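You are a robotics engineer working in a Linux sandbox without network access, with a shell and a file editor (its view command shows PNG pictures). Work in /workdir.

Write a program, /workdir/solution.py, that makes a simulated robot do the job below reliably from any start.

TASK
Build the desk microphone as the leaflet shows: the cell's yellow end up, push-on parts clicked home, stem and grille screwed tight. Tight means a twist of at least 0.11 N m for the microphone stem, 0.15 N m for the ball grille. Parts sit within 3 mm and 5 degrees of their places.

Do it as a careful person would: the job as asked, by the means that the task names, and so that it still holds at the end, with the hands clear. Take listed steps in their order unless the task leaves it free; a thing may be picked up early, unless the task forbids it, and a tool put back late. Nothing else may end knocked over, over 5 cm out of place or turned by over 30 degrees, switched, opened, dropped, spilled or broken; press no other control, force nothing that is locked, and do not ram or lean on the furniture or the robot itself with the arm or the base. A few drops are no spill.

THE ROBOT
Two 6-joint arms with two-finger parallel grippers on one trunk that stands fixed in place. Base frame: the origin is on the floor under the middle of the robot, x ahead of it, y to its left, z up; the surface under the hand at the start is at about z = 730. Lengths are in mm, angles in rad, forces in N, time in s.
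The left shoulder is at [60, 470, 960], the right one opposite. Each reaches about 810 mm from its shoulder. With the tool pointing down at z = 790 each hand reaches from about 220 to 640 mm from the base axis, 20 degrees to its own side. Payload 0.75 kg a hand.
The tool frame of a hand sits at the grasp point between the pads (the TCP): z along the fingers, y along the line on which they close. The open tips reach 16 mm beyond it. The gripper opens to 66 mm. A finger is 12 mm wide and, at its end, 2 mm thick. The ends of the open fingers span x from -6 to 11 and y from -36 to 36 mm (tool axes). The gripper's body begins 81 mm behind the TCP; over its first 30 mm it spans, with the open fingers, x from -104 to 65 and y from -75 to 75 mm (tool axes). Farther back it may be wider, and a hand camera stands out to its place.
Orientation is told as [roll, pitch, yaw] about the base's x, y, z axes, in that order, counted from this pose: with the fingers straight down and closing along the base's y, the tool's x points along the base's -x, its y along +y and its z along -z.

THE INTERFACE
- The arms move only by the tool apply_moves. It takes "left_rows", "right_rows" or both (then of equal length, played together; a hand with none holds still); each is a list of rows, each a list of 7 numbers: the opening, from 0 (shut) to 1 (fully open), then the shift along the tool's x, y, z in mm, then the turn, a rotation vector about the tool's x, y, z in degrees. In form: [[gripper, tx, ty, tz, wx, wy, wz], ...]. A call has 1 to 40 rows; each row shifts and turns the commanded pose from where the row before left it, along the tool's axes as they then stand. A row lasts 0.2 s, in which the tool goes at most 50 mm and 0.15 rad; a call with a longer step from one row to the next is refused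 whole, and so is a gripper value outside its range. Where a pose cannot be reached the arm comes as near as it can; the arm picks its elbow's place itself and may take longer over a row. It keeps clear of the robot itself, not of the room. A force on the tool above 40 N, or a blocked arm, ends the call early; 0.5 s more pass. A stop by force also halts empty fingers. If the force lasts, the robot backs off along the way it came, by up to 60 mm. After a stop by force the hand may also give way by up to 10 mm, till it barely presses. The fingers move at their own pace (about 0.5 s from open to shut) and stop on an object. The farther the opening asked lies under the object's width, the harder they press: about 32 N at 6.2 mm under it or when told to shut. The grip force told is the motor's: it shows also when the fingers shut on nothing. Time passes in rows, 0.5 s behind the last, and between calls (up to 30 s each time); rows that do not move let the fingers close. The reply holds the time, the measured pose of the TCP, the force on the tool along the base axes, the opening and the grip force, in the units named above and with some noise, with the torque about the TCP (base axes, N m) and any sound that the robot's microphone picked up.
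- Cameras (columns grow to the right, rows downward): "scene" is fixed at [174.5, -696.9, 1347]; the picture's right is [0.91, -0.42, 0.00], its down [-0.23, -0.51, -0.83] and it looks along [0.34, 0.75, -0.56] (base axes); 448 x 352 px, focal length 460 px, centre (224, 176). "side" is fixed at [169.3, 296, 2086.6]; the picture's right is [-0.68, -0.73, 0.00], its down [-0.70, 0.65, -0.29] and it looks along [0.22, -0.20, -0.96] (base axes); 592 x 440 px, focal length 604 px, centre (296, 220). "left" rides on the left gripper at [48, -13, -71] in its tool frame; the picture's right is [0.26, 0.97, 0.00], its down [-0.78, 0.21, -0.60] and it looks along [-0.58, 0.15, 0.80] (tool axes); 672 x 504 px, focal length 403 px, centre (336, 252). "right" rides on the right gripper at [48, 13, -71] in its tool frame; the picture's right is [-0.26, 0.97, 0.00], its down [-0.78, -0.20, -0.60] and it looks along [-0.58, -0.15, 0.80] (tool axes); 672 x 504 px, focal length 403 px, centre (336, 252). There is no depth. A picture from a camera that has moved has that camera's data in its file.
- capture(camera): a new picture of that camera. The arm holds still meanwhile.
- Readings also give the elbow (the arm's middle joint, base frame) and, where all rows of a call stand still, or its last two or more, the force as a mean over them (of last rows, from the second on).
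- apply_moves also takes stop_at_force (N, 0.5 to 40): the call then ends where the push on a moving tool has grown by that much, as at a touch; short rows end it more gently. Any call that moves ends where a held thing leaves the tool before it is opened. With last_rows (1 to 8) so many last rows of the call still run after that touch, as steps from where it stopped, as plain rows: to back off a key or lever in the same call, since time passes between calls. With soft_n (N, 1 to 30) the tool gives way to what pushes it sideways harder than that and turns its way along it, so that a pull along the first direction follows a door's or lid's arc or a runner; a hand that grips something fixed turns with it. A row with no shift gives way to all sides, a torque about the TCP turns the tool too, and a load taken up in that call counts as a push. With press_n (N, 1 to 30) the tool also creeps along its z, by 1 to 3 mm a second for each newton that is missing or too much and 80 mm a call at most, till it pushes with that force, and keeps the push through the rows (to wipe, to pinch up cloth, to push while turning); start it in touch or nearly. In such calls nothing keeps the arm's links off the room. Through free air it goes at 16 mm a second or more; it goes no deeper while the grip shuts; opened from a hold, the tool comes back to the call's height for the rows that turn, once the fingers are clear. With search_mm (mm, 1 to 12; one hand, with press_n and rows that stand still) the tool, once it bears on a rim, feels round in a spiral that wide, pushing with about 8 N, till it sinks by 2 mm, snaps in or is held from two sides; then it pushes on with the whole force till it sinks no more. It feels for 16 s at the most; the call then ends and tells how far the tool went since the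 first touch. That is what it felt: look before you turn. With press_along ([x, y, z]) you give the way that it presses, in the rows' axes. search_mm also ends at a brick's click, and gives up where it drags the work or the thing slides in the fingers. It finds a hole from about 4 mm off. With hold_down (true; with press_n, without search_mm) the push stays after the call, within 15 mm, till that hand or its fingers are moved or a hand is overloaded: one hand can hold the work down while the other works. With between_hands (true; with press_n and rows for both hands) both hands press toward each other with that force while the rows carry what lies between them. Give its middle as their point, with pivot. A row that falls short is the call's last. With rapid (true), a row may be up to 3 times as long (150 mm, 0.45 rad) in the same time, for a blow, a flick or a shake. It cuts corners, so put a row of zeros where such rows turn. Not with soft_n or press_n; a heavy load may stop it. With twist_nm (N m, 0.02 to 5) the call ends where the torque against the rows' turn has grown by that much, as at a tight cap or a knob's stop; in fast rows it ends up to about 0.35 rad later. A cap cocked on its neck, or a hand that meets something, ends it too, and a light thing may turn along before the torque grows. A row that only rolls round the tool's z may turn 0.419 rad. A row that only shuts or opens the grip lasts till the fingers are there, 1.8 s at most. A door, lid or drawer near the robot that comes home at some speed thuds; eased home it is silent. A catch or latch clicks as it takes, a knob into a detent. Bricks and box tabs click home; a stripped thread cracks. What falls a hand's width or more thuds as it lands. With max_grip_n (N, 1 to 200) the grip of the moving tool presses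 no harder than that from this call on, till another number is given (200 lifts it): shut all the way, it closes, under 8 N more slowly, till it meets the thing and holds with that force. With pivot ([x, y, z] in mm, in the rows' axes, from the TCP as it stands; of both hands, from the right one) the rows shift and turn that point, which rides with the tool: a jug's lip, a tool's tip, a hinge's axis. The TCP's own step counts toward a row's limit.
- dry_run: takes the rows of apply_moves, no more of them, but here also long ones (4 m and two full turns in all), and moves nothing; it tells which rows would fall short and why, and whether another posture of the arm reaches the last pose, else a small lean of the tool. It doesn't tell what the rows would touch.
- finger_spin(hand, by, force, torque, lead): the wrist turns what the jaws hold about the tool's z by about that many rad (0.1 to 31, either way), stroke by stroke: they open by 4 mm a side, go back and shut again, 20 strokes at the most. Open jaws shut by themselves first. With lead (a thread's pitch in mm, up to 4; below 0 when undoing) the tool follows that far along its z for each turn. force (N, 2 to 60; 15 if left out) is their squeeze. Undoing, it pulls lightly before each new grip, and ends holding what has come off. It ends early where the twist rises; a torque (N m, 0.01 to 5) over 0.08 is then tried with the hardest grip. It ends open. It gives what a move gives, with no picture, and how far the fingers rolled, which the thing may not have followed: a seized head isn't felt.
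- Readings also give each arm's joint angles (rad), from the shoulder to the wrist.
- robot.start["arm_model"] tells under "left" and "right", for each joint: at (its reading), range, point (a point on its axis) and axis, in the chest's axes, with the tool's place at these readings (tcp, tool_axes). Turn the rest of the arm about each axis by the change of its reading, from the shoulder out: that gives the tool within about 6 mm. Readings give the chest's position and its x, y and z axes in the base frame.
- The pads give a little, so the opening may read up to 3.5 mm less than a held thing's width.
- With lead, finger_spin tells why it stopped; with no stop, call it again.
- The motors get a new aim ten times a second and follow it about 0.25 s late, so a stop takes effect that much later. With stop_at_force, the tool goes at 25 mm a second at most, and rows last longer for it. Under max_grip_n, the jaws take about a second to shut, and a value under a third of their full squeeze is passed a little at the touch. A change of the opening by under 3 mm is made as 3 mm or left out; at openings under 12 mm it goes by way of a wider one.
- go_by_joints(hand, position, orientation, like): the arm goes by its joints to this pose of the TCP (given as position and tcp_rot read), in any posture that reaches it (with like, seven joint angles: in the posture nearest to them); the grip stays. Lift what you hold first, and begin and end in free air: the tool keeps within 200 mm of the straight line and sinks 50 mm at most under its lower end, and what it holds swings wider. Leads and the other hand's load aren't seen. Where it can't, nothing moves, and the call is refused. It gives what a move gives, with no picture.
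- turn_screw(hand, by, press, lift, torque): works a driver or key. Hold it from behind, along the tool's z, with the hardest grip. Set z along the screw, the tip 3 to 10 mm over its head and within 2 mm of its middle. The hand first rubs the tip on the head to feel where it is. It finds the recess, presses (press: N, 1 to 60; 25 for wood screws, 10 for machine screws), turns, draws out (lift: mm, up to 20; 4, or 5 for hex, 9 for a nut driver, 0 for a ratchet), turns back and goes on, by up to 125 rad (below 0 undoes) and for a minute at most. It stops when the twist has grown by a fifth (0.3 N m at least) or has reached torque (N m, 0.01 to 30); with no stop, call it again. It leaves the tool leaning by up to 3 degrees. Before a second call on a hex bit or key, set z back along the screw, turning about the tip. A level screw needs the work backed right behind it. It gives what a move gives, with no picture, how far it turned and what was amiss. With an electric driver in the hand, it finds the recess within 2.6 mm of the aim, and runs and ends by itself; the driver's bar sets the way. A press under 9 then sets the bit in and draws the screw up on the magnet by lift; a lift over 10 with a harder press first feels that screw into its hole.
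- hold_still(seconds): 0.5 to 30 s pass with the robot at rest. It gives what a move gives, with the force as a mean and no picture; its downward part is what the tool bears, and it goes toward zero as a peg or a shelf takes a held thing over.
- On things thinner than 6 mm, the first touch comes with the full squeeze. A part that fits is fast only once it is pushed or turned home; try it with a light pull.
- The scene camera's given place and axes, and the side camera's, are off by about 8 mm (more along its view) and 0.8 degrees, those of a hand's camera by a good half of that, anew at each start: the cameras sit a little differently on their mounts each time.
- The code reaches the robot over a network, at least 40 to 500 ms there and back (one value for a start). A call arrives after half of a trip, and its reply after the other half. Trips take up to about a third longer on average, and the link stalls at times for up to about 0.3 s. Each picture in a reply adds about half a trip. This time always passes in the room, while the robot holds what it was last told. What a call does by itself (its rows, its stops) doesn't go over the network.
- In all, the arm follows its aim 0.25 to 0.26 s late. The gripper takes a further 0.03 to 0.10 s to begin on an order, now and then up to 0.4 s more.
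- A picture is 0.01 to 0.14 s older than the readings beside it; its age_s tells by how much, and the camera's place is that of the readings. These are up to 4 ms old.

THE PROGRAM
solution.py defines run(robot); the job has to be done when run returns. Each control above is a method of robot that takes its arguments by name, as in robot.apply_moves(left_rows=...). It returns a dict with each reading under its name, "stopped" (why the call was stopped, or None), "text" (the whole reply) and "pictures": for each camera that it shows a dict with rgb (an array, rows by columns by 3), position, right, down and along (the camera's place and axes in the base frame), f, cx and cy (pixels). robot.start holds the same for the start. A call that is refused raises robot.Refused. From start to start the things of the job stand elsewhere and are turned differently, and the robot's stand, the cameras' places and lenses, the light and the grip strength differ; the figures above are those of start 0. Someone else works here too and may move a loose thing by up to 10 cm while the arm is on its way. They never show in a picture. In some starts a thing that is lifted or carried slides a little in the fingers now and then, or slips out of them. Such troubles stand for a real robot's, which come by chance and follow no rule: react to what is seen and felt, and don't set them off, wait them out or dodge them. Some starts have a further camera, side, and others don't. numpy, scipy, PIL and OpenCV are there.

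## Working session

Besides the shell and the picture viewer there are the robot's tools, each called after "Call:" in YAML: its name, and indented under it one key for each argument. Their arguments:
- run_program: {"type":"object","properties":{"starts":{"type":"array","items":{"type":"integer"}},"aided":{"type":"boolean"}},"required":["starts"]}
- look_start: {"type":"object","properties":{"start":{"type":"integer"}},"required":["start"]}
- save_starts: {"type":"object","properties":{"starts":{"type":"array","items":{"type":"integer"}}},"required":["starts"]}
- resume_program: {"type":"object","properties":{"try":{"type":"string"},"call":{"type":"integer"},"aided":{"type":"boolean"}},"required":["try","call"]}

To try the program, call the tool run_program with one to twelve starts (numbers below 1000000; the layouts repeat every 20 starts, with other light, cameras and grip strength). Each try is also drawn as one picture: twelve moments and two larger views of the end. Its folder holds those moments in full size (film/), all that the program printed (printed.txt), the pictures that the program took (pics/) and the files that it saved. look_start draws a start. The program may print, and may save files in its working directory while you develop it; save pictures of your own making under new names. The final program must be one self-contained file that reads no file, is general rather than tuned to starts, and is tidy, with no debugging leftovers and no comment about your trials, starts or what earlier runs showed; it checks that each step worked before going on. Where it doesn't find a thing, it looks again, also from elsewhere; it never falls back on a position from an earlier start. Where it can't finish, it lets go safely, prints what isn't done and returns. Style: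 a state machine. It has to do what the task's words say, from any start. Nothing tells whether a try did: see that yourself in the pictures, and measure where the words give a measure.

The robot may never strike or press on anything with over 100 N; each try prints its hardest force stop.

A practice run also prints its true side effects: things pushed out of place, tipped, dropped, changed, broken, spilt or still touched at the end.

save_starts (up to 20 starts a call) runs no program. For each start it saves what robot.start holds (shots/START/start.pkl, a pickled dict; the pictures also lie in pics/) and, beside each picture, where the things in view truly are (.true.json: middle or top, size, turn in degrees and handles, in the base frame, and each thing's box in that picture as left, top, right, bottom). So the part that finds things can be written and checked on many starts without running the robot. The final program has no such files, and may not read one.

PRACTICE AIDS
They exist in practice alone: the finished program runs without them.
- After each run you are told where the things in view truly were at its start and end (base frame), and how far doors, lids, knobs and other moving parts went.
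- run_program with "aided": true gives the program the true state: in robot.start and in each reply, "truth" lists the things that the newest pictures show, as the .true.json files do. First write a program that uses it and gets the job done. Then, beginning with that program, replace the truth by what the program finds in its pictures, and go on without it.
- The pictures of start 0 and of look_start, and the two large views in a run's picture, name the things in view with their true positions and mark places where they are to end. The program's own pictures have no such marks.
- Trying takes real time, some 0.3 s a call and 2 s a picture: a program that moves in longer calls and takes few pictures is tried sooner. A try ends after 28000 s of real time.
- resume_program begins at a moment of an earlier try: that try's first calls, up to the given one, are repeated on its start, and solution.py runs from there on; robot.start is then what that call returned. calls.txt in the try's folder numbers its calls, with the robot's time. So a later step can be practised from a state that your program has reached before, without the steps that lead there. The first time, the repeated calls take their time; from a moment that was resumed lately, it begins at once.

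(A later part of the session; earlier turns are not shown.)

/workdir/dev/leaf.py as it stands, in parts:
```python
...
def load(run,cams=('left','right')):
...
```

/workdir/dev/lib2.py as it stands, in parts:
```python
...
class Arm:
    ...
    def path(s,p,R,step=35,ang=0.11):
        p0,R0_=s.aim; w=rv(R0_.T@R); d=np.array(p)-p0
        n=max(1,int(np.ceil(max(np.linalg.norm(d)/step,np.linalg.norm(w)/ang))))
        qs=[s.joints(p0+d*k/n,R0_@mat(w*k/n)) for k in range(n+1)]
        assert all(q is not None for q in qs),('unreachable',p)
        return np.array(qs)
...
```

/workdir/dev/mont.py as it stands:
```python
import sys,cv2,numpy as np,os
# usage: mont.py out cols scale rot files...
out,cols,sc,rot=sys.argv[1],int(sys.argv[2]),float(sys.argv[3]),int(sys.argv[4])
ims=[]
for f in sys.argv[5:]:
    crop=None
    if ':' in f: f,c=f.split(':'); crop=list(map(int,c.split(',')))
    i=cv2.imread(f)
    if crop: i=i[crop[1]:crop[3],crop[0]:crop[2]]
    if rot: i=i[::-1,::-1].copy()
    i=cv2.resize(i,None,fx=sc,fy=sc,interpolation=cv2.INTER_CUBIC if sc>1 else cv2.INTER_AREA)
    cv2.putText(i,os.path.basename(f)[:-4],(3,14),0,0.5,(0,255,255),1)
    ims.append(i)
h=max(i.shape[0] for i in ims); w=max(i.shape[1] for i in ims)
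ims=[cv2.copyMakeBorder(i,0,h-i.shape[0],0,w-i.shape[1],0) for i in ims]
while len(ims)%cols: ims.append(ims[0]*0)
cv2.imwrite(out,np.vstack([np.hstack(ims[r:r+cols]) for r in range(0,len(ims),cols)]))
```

View /tmp/after0.png

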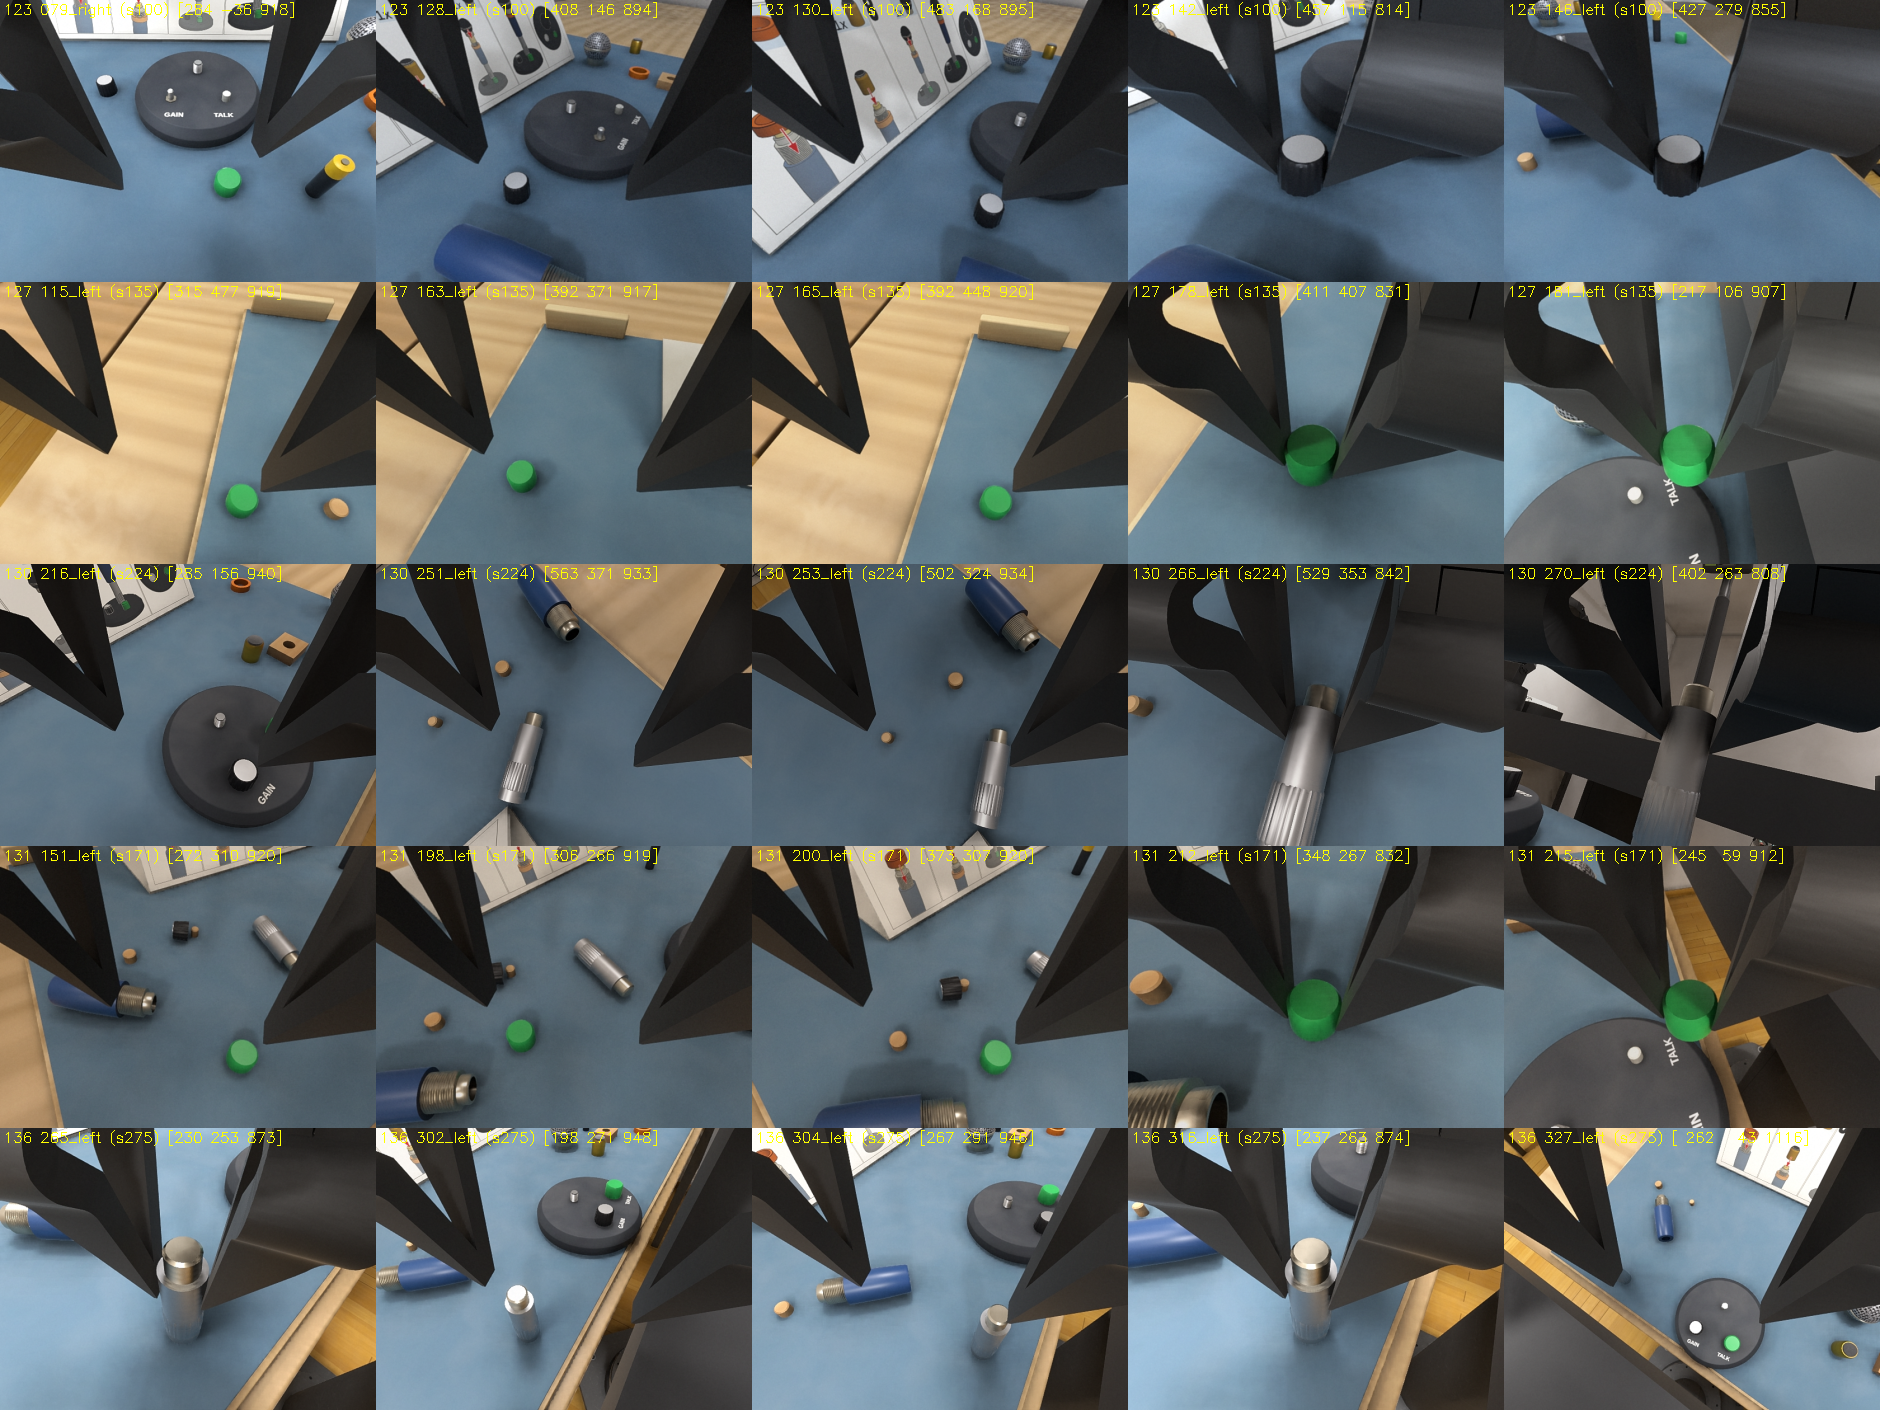

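View /tmp/after1.png

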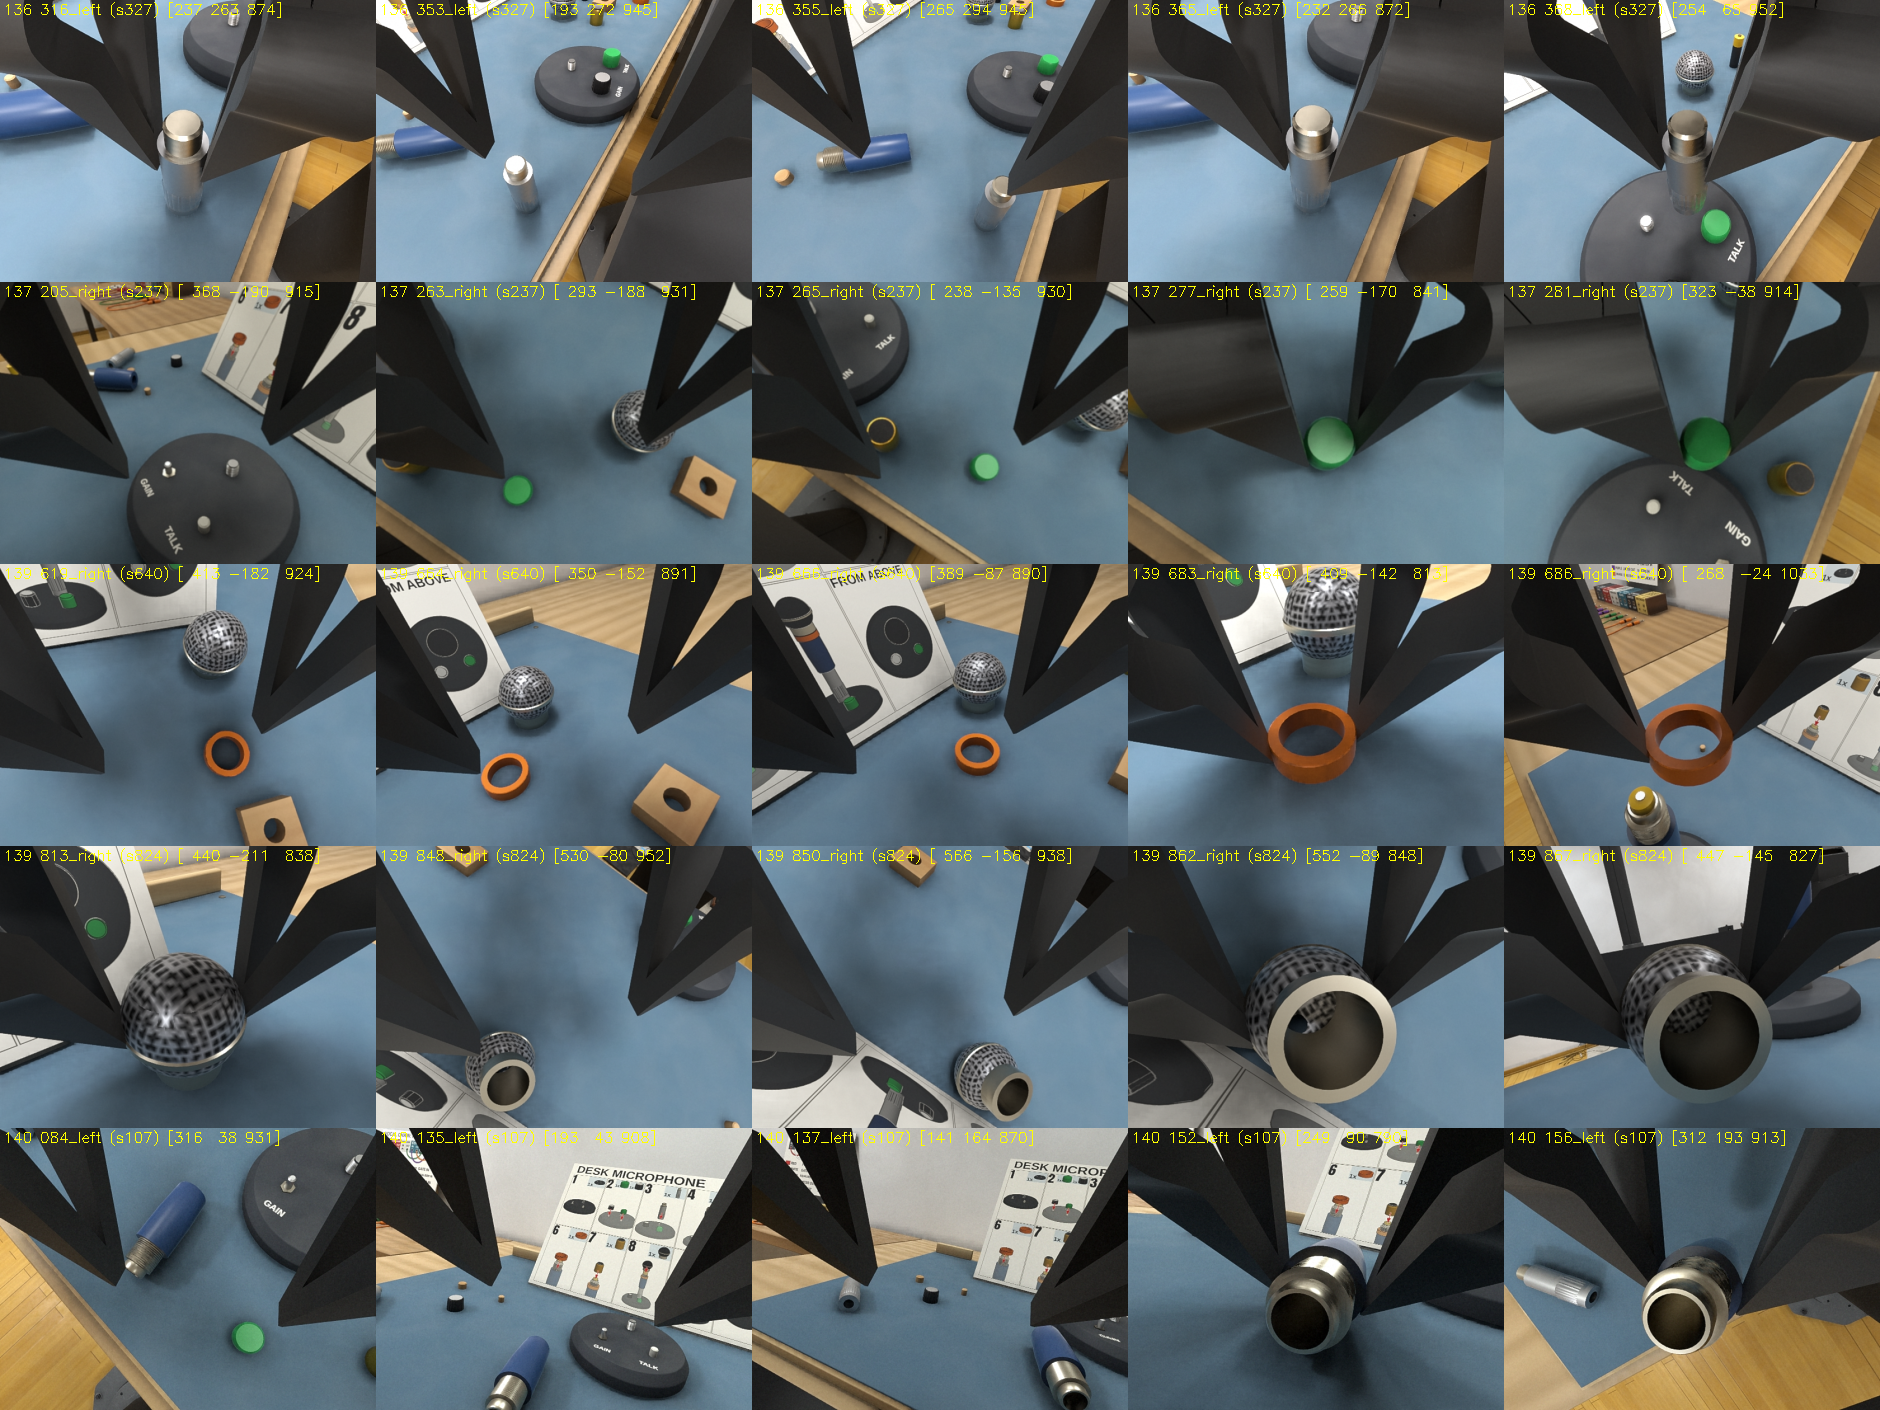

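View /tmp/after2.png

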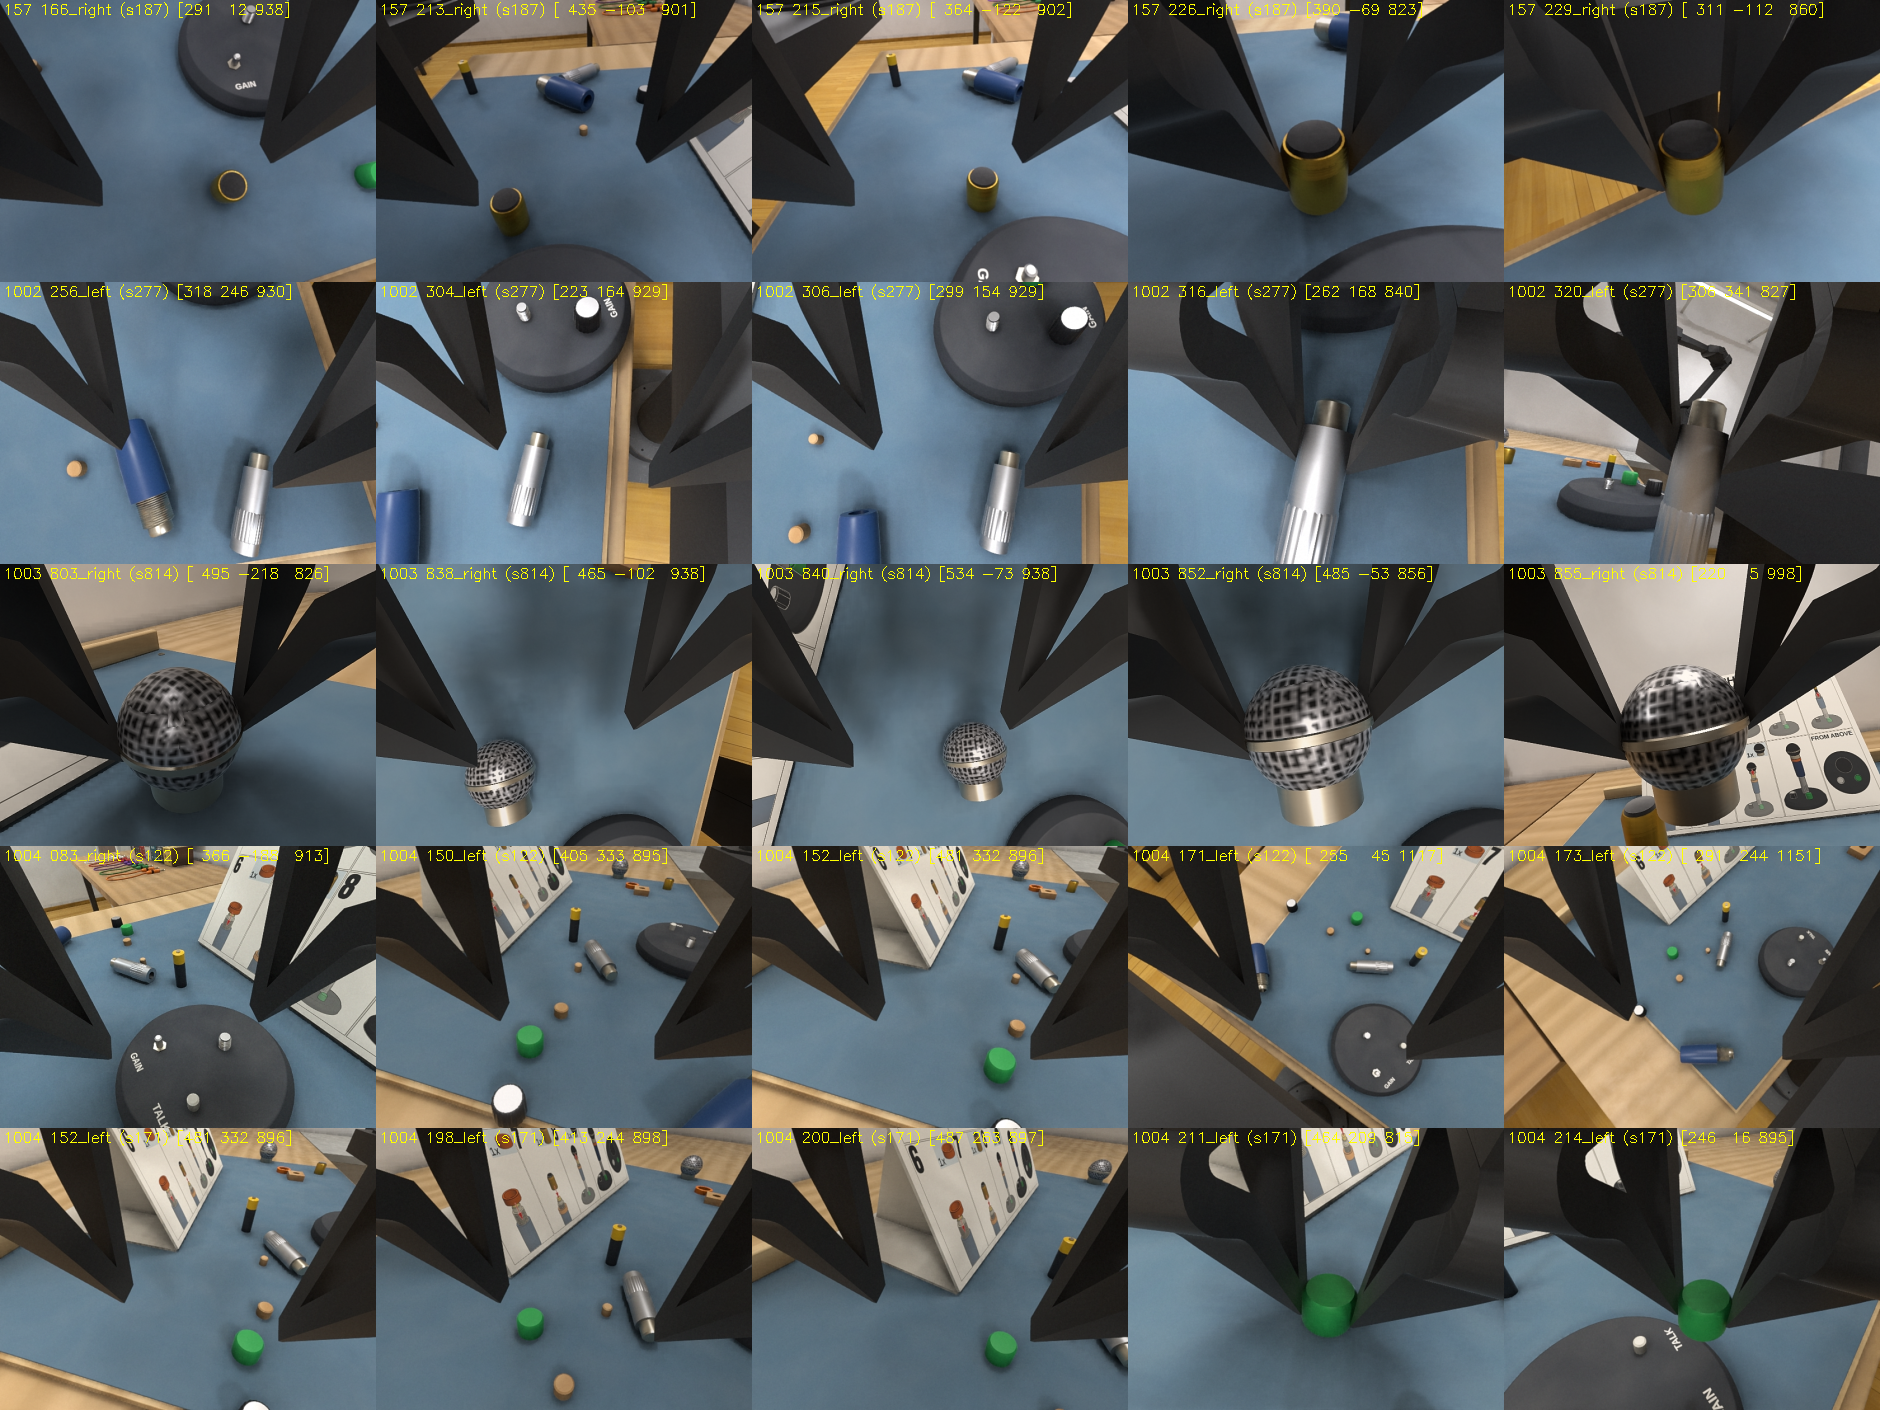

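View /tmp/after3.png

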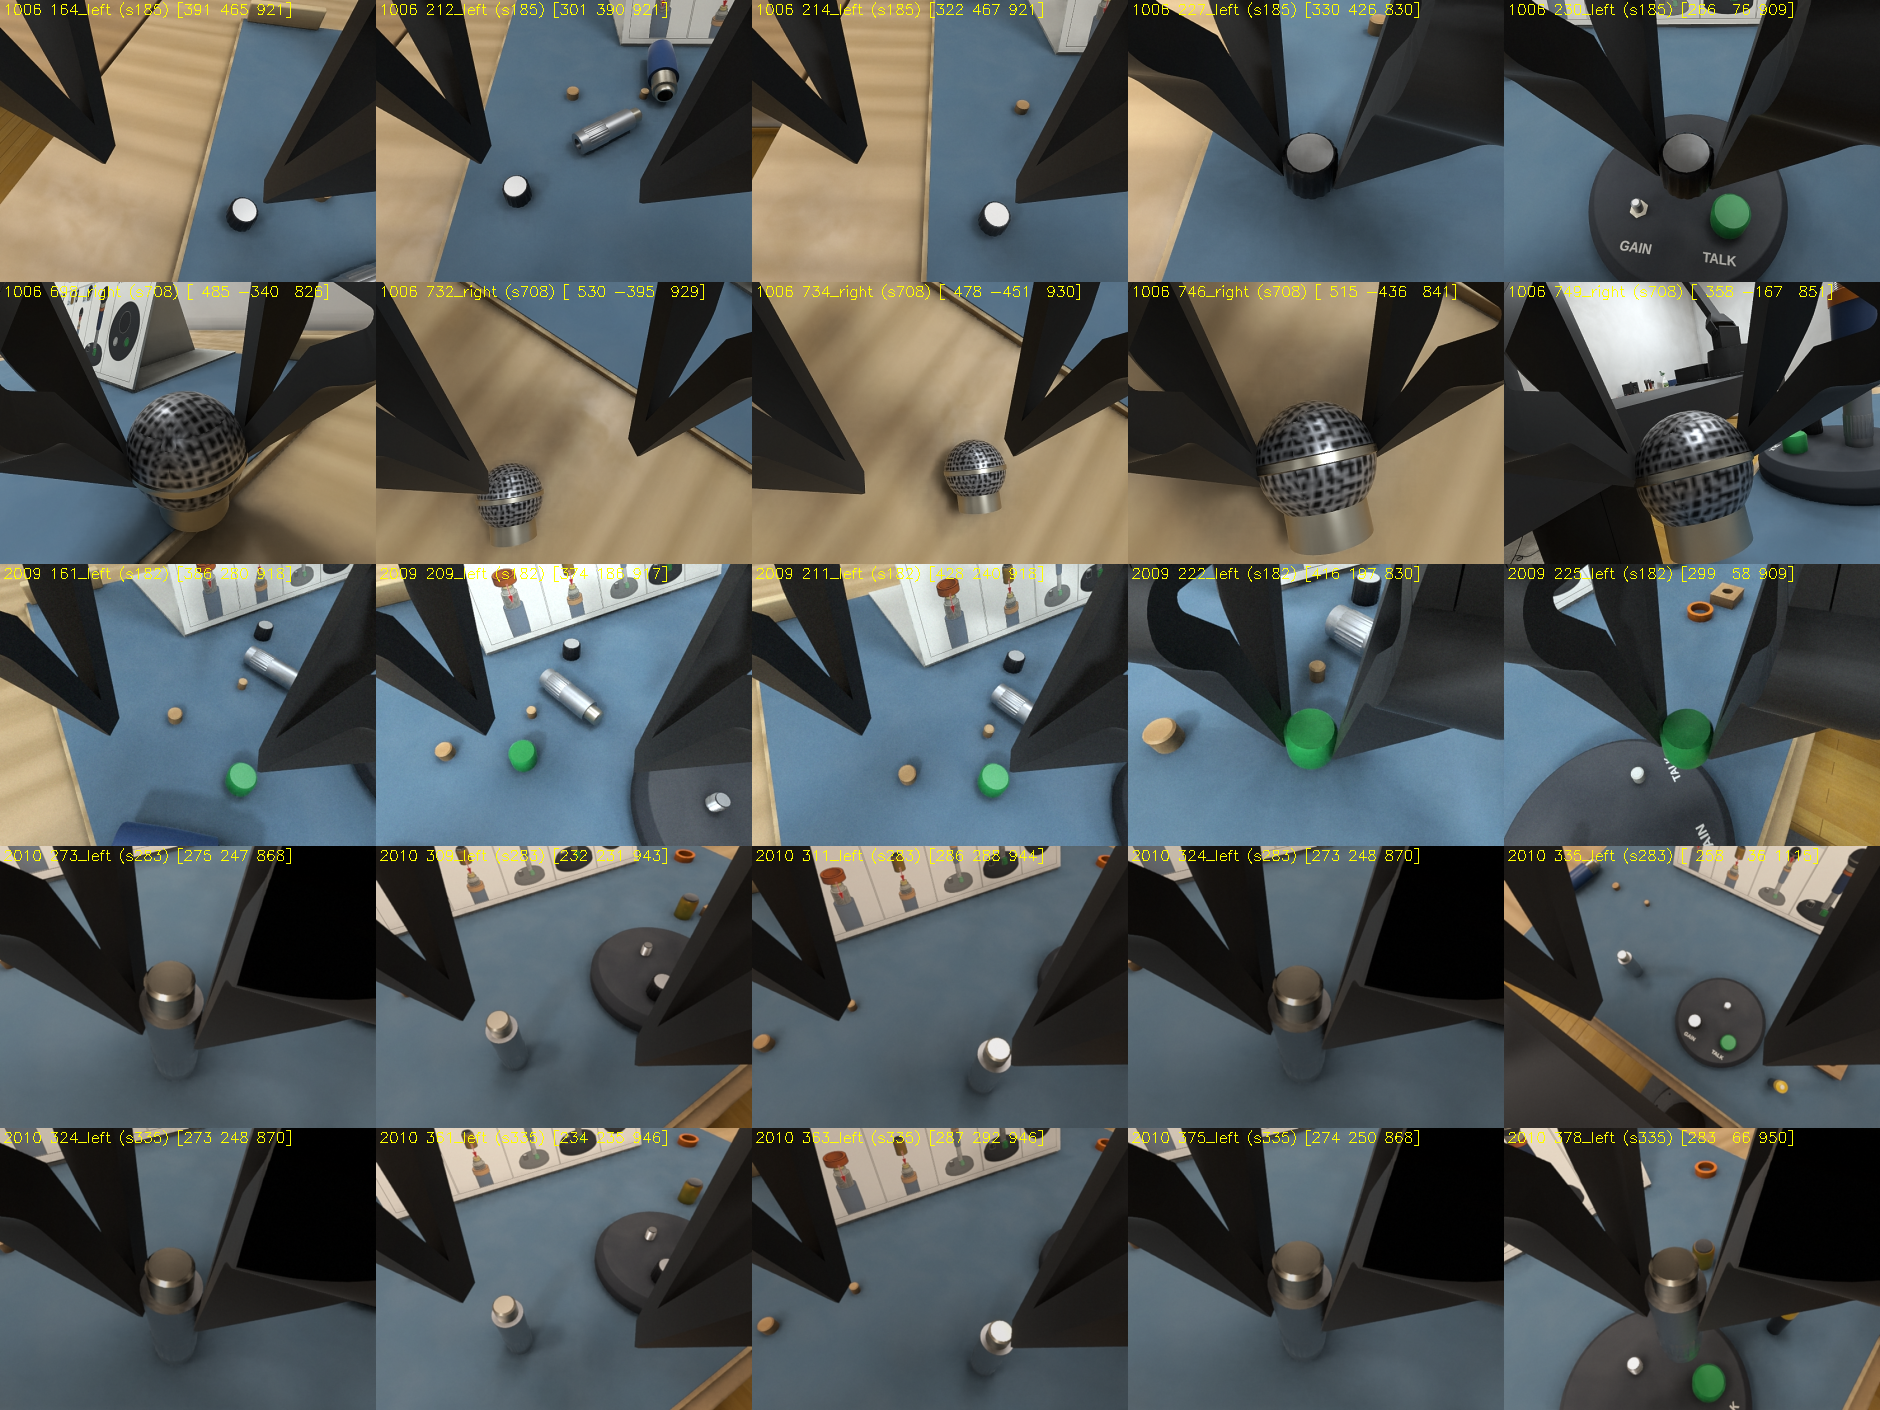

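View /tmp/after4.png

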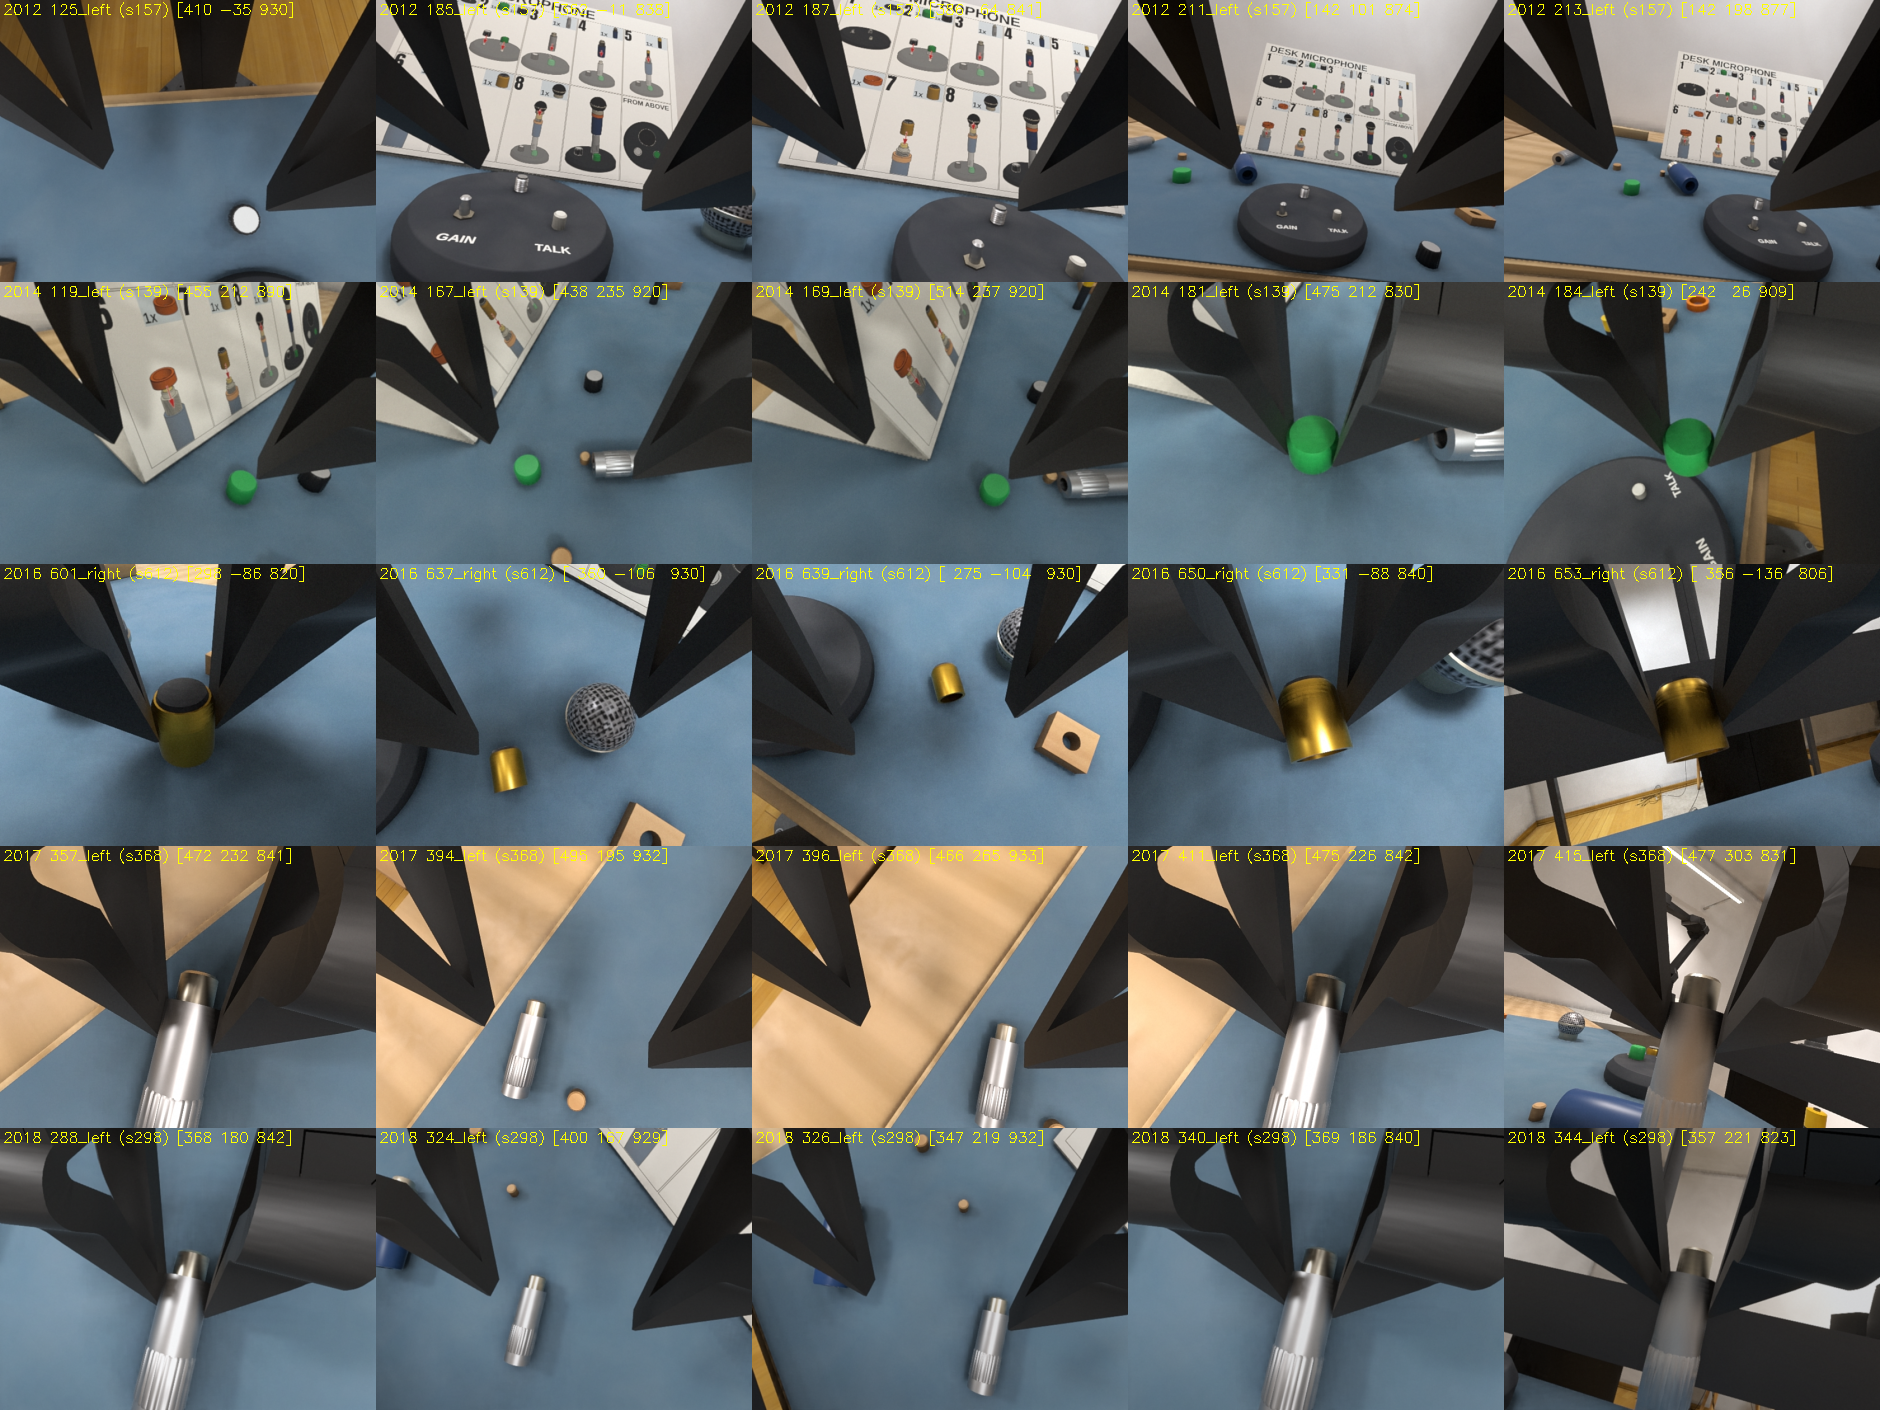

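```bash
cd /workdir && R=$(ls -d runs/06[0-7]_start131) && echo $R && ls $R/pics | grep png | sed 's/\..*//' | sort -n | awk -F_ '$1>60 && $1<150' | tr '\n' ' ' && python dev/mont.py /tmp/k131.png 4 0.62 1 $(ls $R/pics/*.png | awk -F/ '{split($NF,a,"_"); if (a[1]+0>74 && a[1]+0<147) print a[1]+0, $0}' | sort -n | cut -d' ' -f2)
cat > dev/grasps.py <<'EOF'
# one thumbnail of every grasp (the single picture taken right after the fingers shut)
import glob,os,json,cv2,numpy as np
num=lambda f:int(os.path.basename(f).split('_')[0])
rows=[]
for run in sorted(sum([glob.glob(f'/workdir/runs/{a}_*') for a in ('060','061','062','063','066','067')],[]),key=lambda r:int(r.split('start')[1])):
    fs=[f for f in sorted(glob.glob(run+'/pics/*.png'),key=num) if num(f)>70]
    ims=[]
    for k in range(2,len(fs)):
        z=json.load(open(fs[k][:-4]+'.json'))['position'][2]
        if z<885 and 7<=num(fs[k])-num(fs[k-1])<=19 and num(fs[k-1])-num(fs[k-2])<=4 and (k+1==len(fs) or num(fs[k+1])-num(fs[k])>2):
            i=cv2.imread(fs[k])[::-1,::-1][150:480,170:500]
            i=cv2.resize(np.clip(255*(i/255.)**0.75,0,255).astype(np.uint8),(110,110),interpolation=cv2.INTER_AREA)
            cv2.putText(i,f'{run.split("start")[1]}:{num(fs[k])}',(2,11),0,0.4,(0,255,255),1); ims.append(i)
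    rows.append(ims)
w=max(map(len,rows)); print(len(rows),w)
for k in range(0,len(rows),14):
    cv2.imwrite(f'/tmp/grasps{k//14}.png',np.vstack([np.hstack(r+[r[0]*0]*(w-len(r))) for r in rows[k:k+14]]))
EOF
python dev/grasps.py
```

```text
runs/061_start131
062_right 065_right 067_right 070_right 072_right 077_left 079_left 093_left 097_left 117_left 119_left 143_left 146_left 149_left 42 14
```

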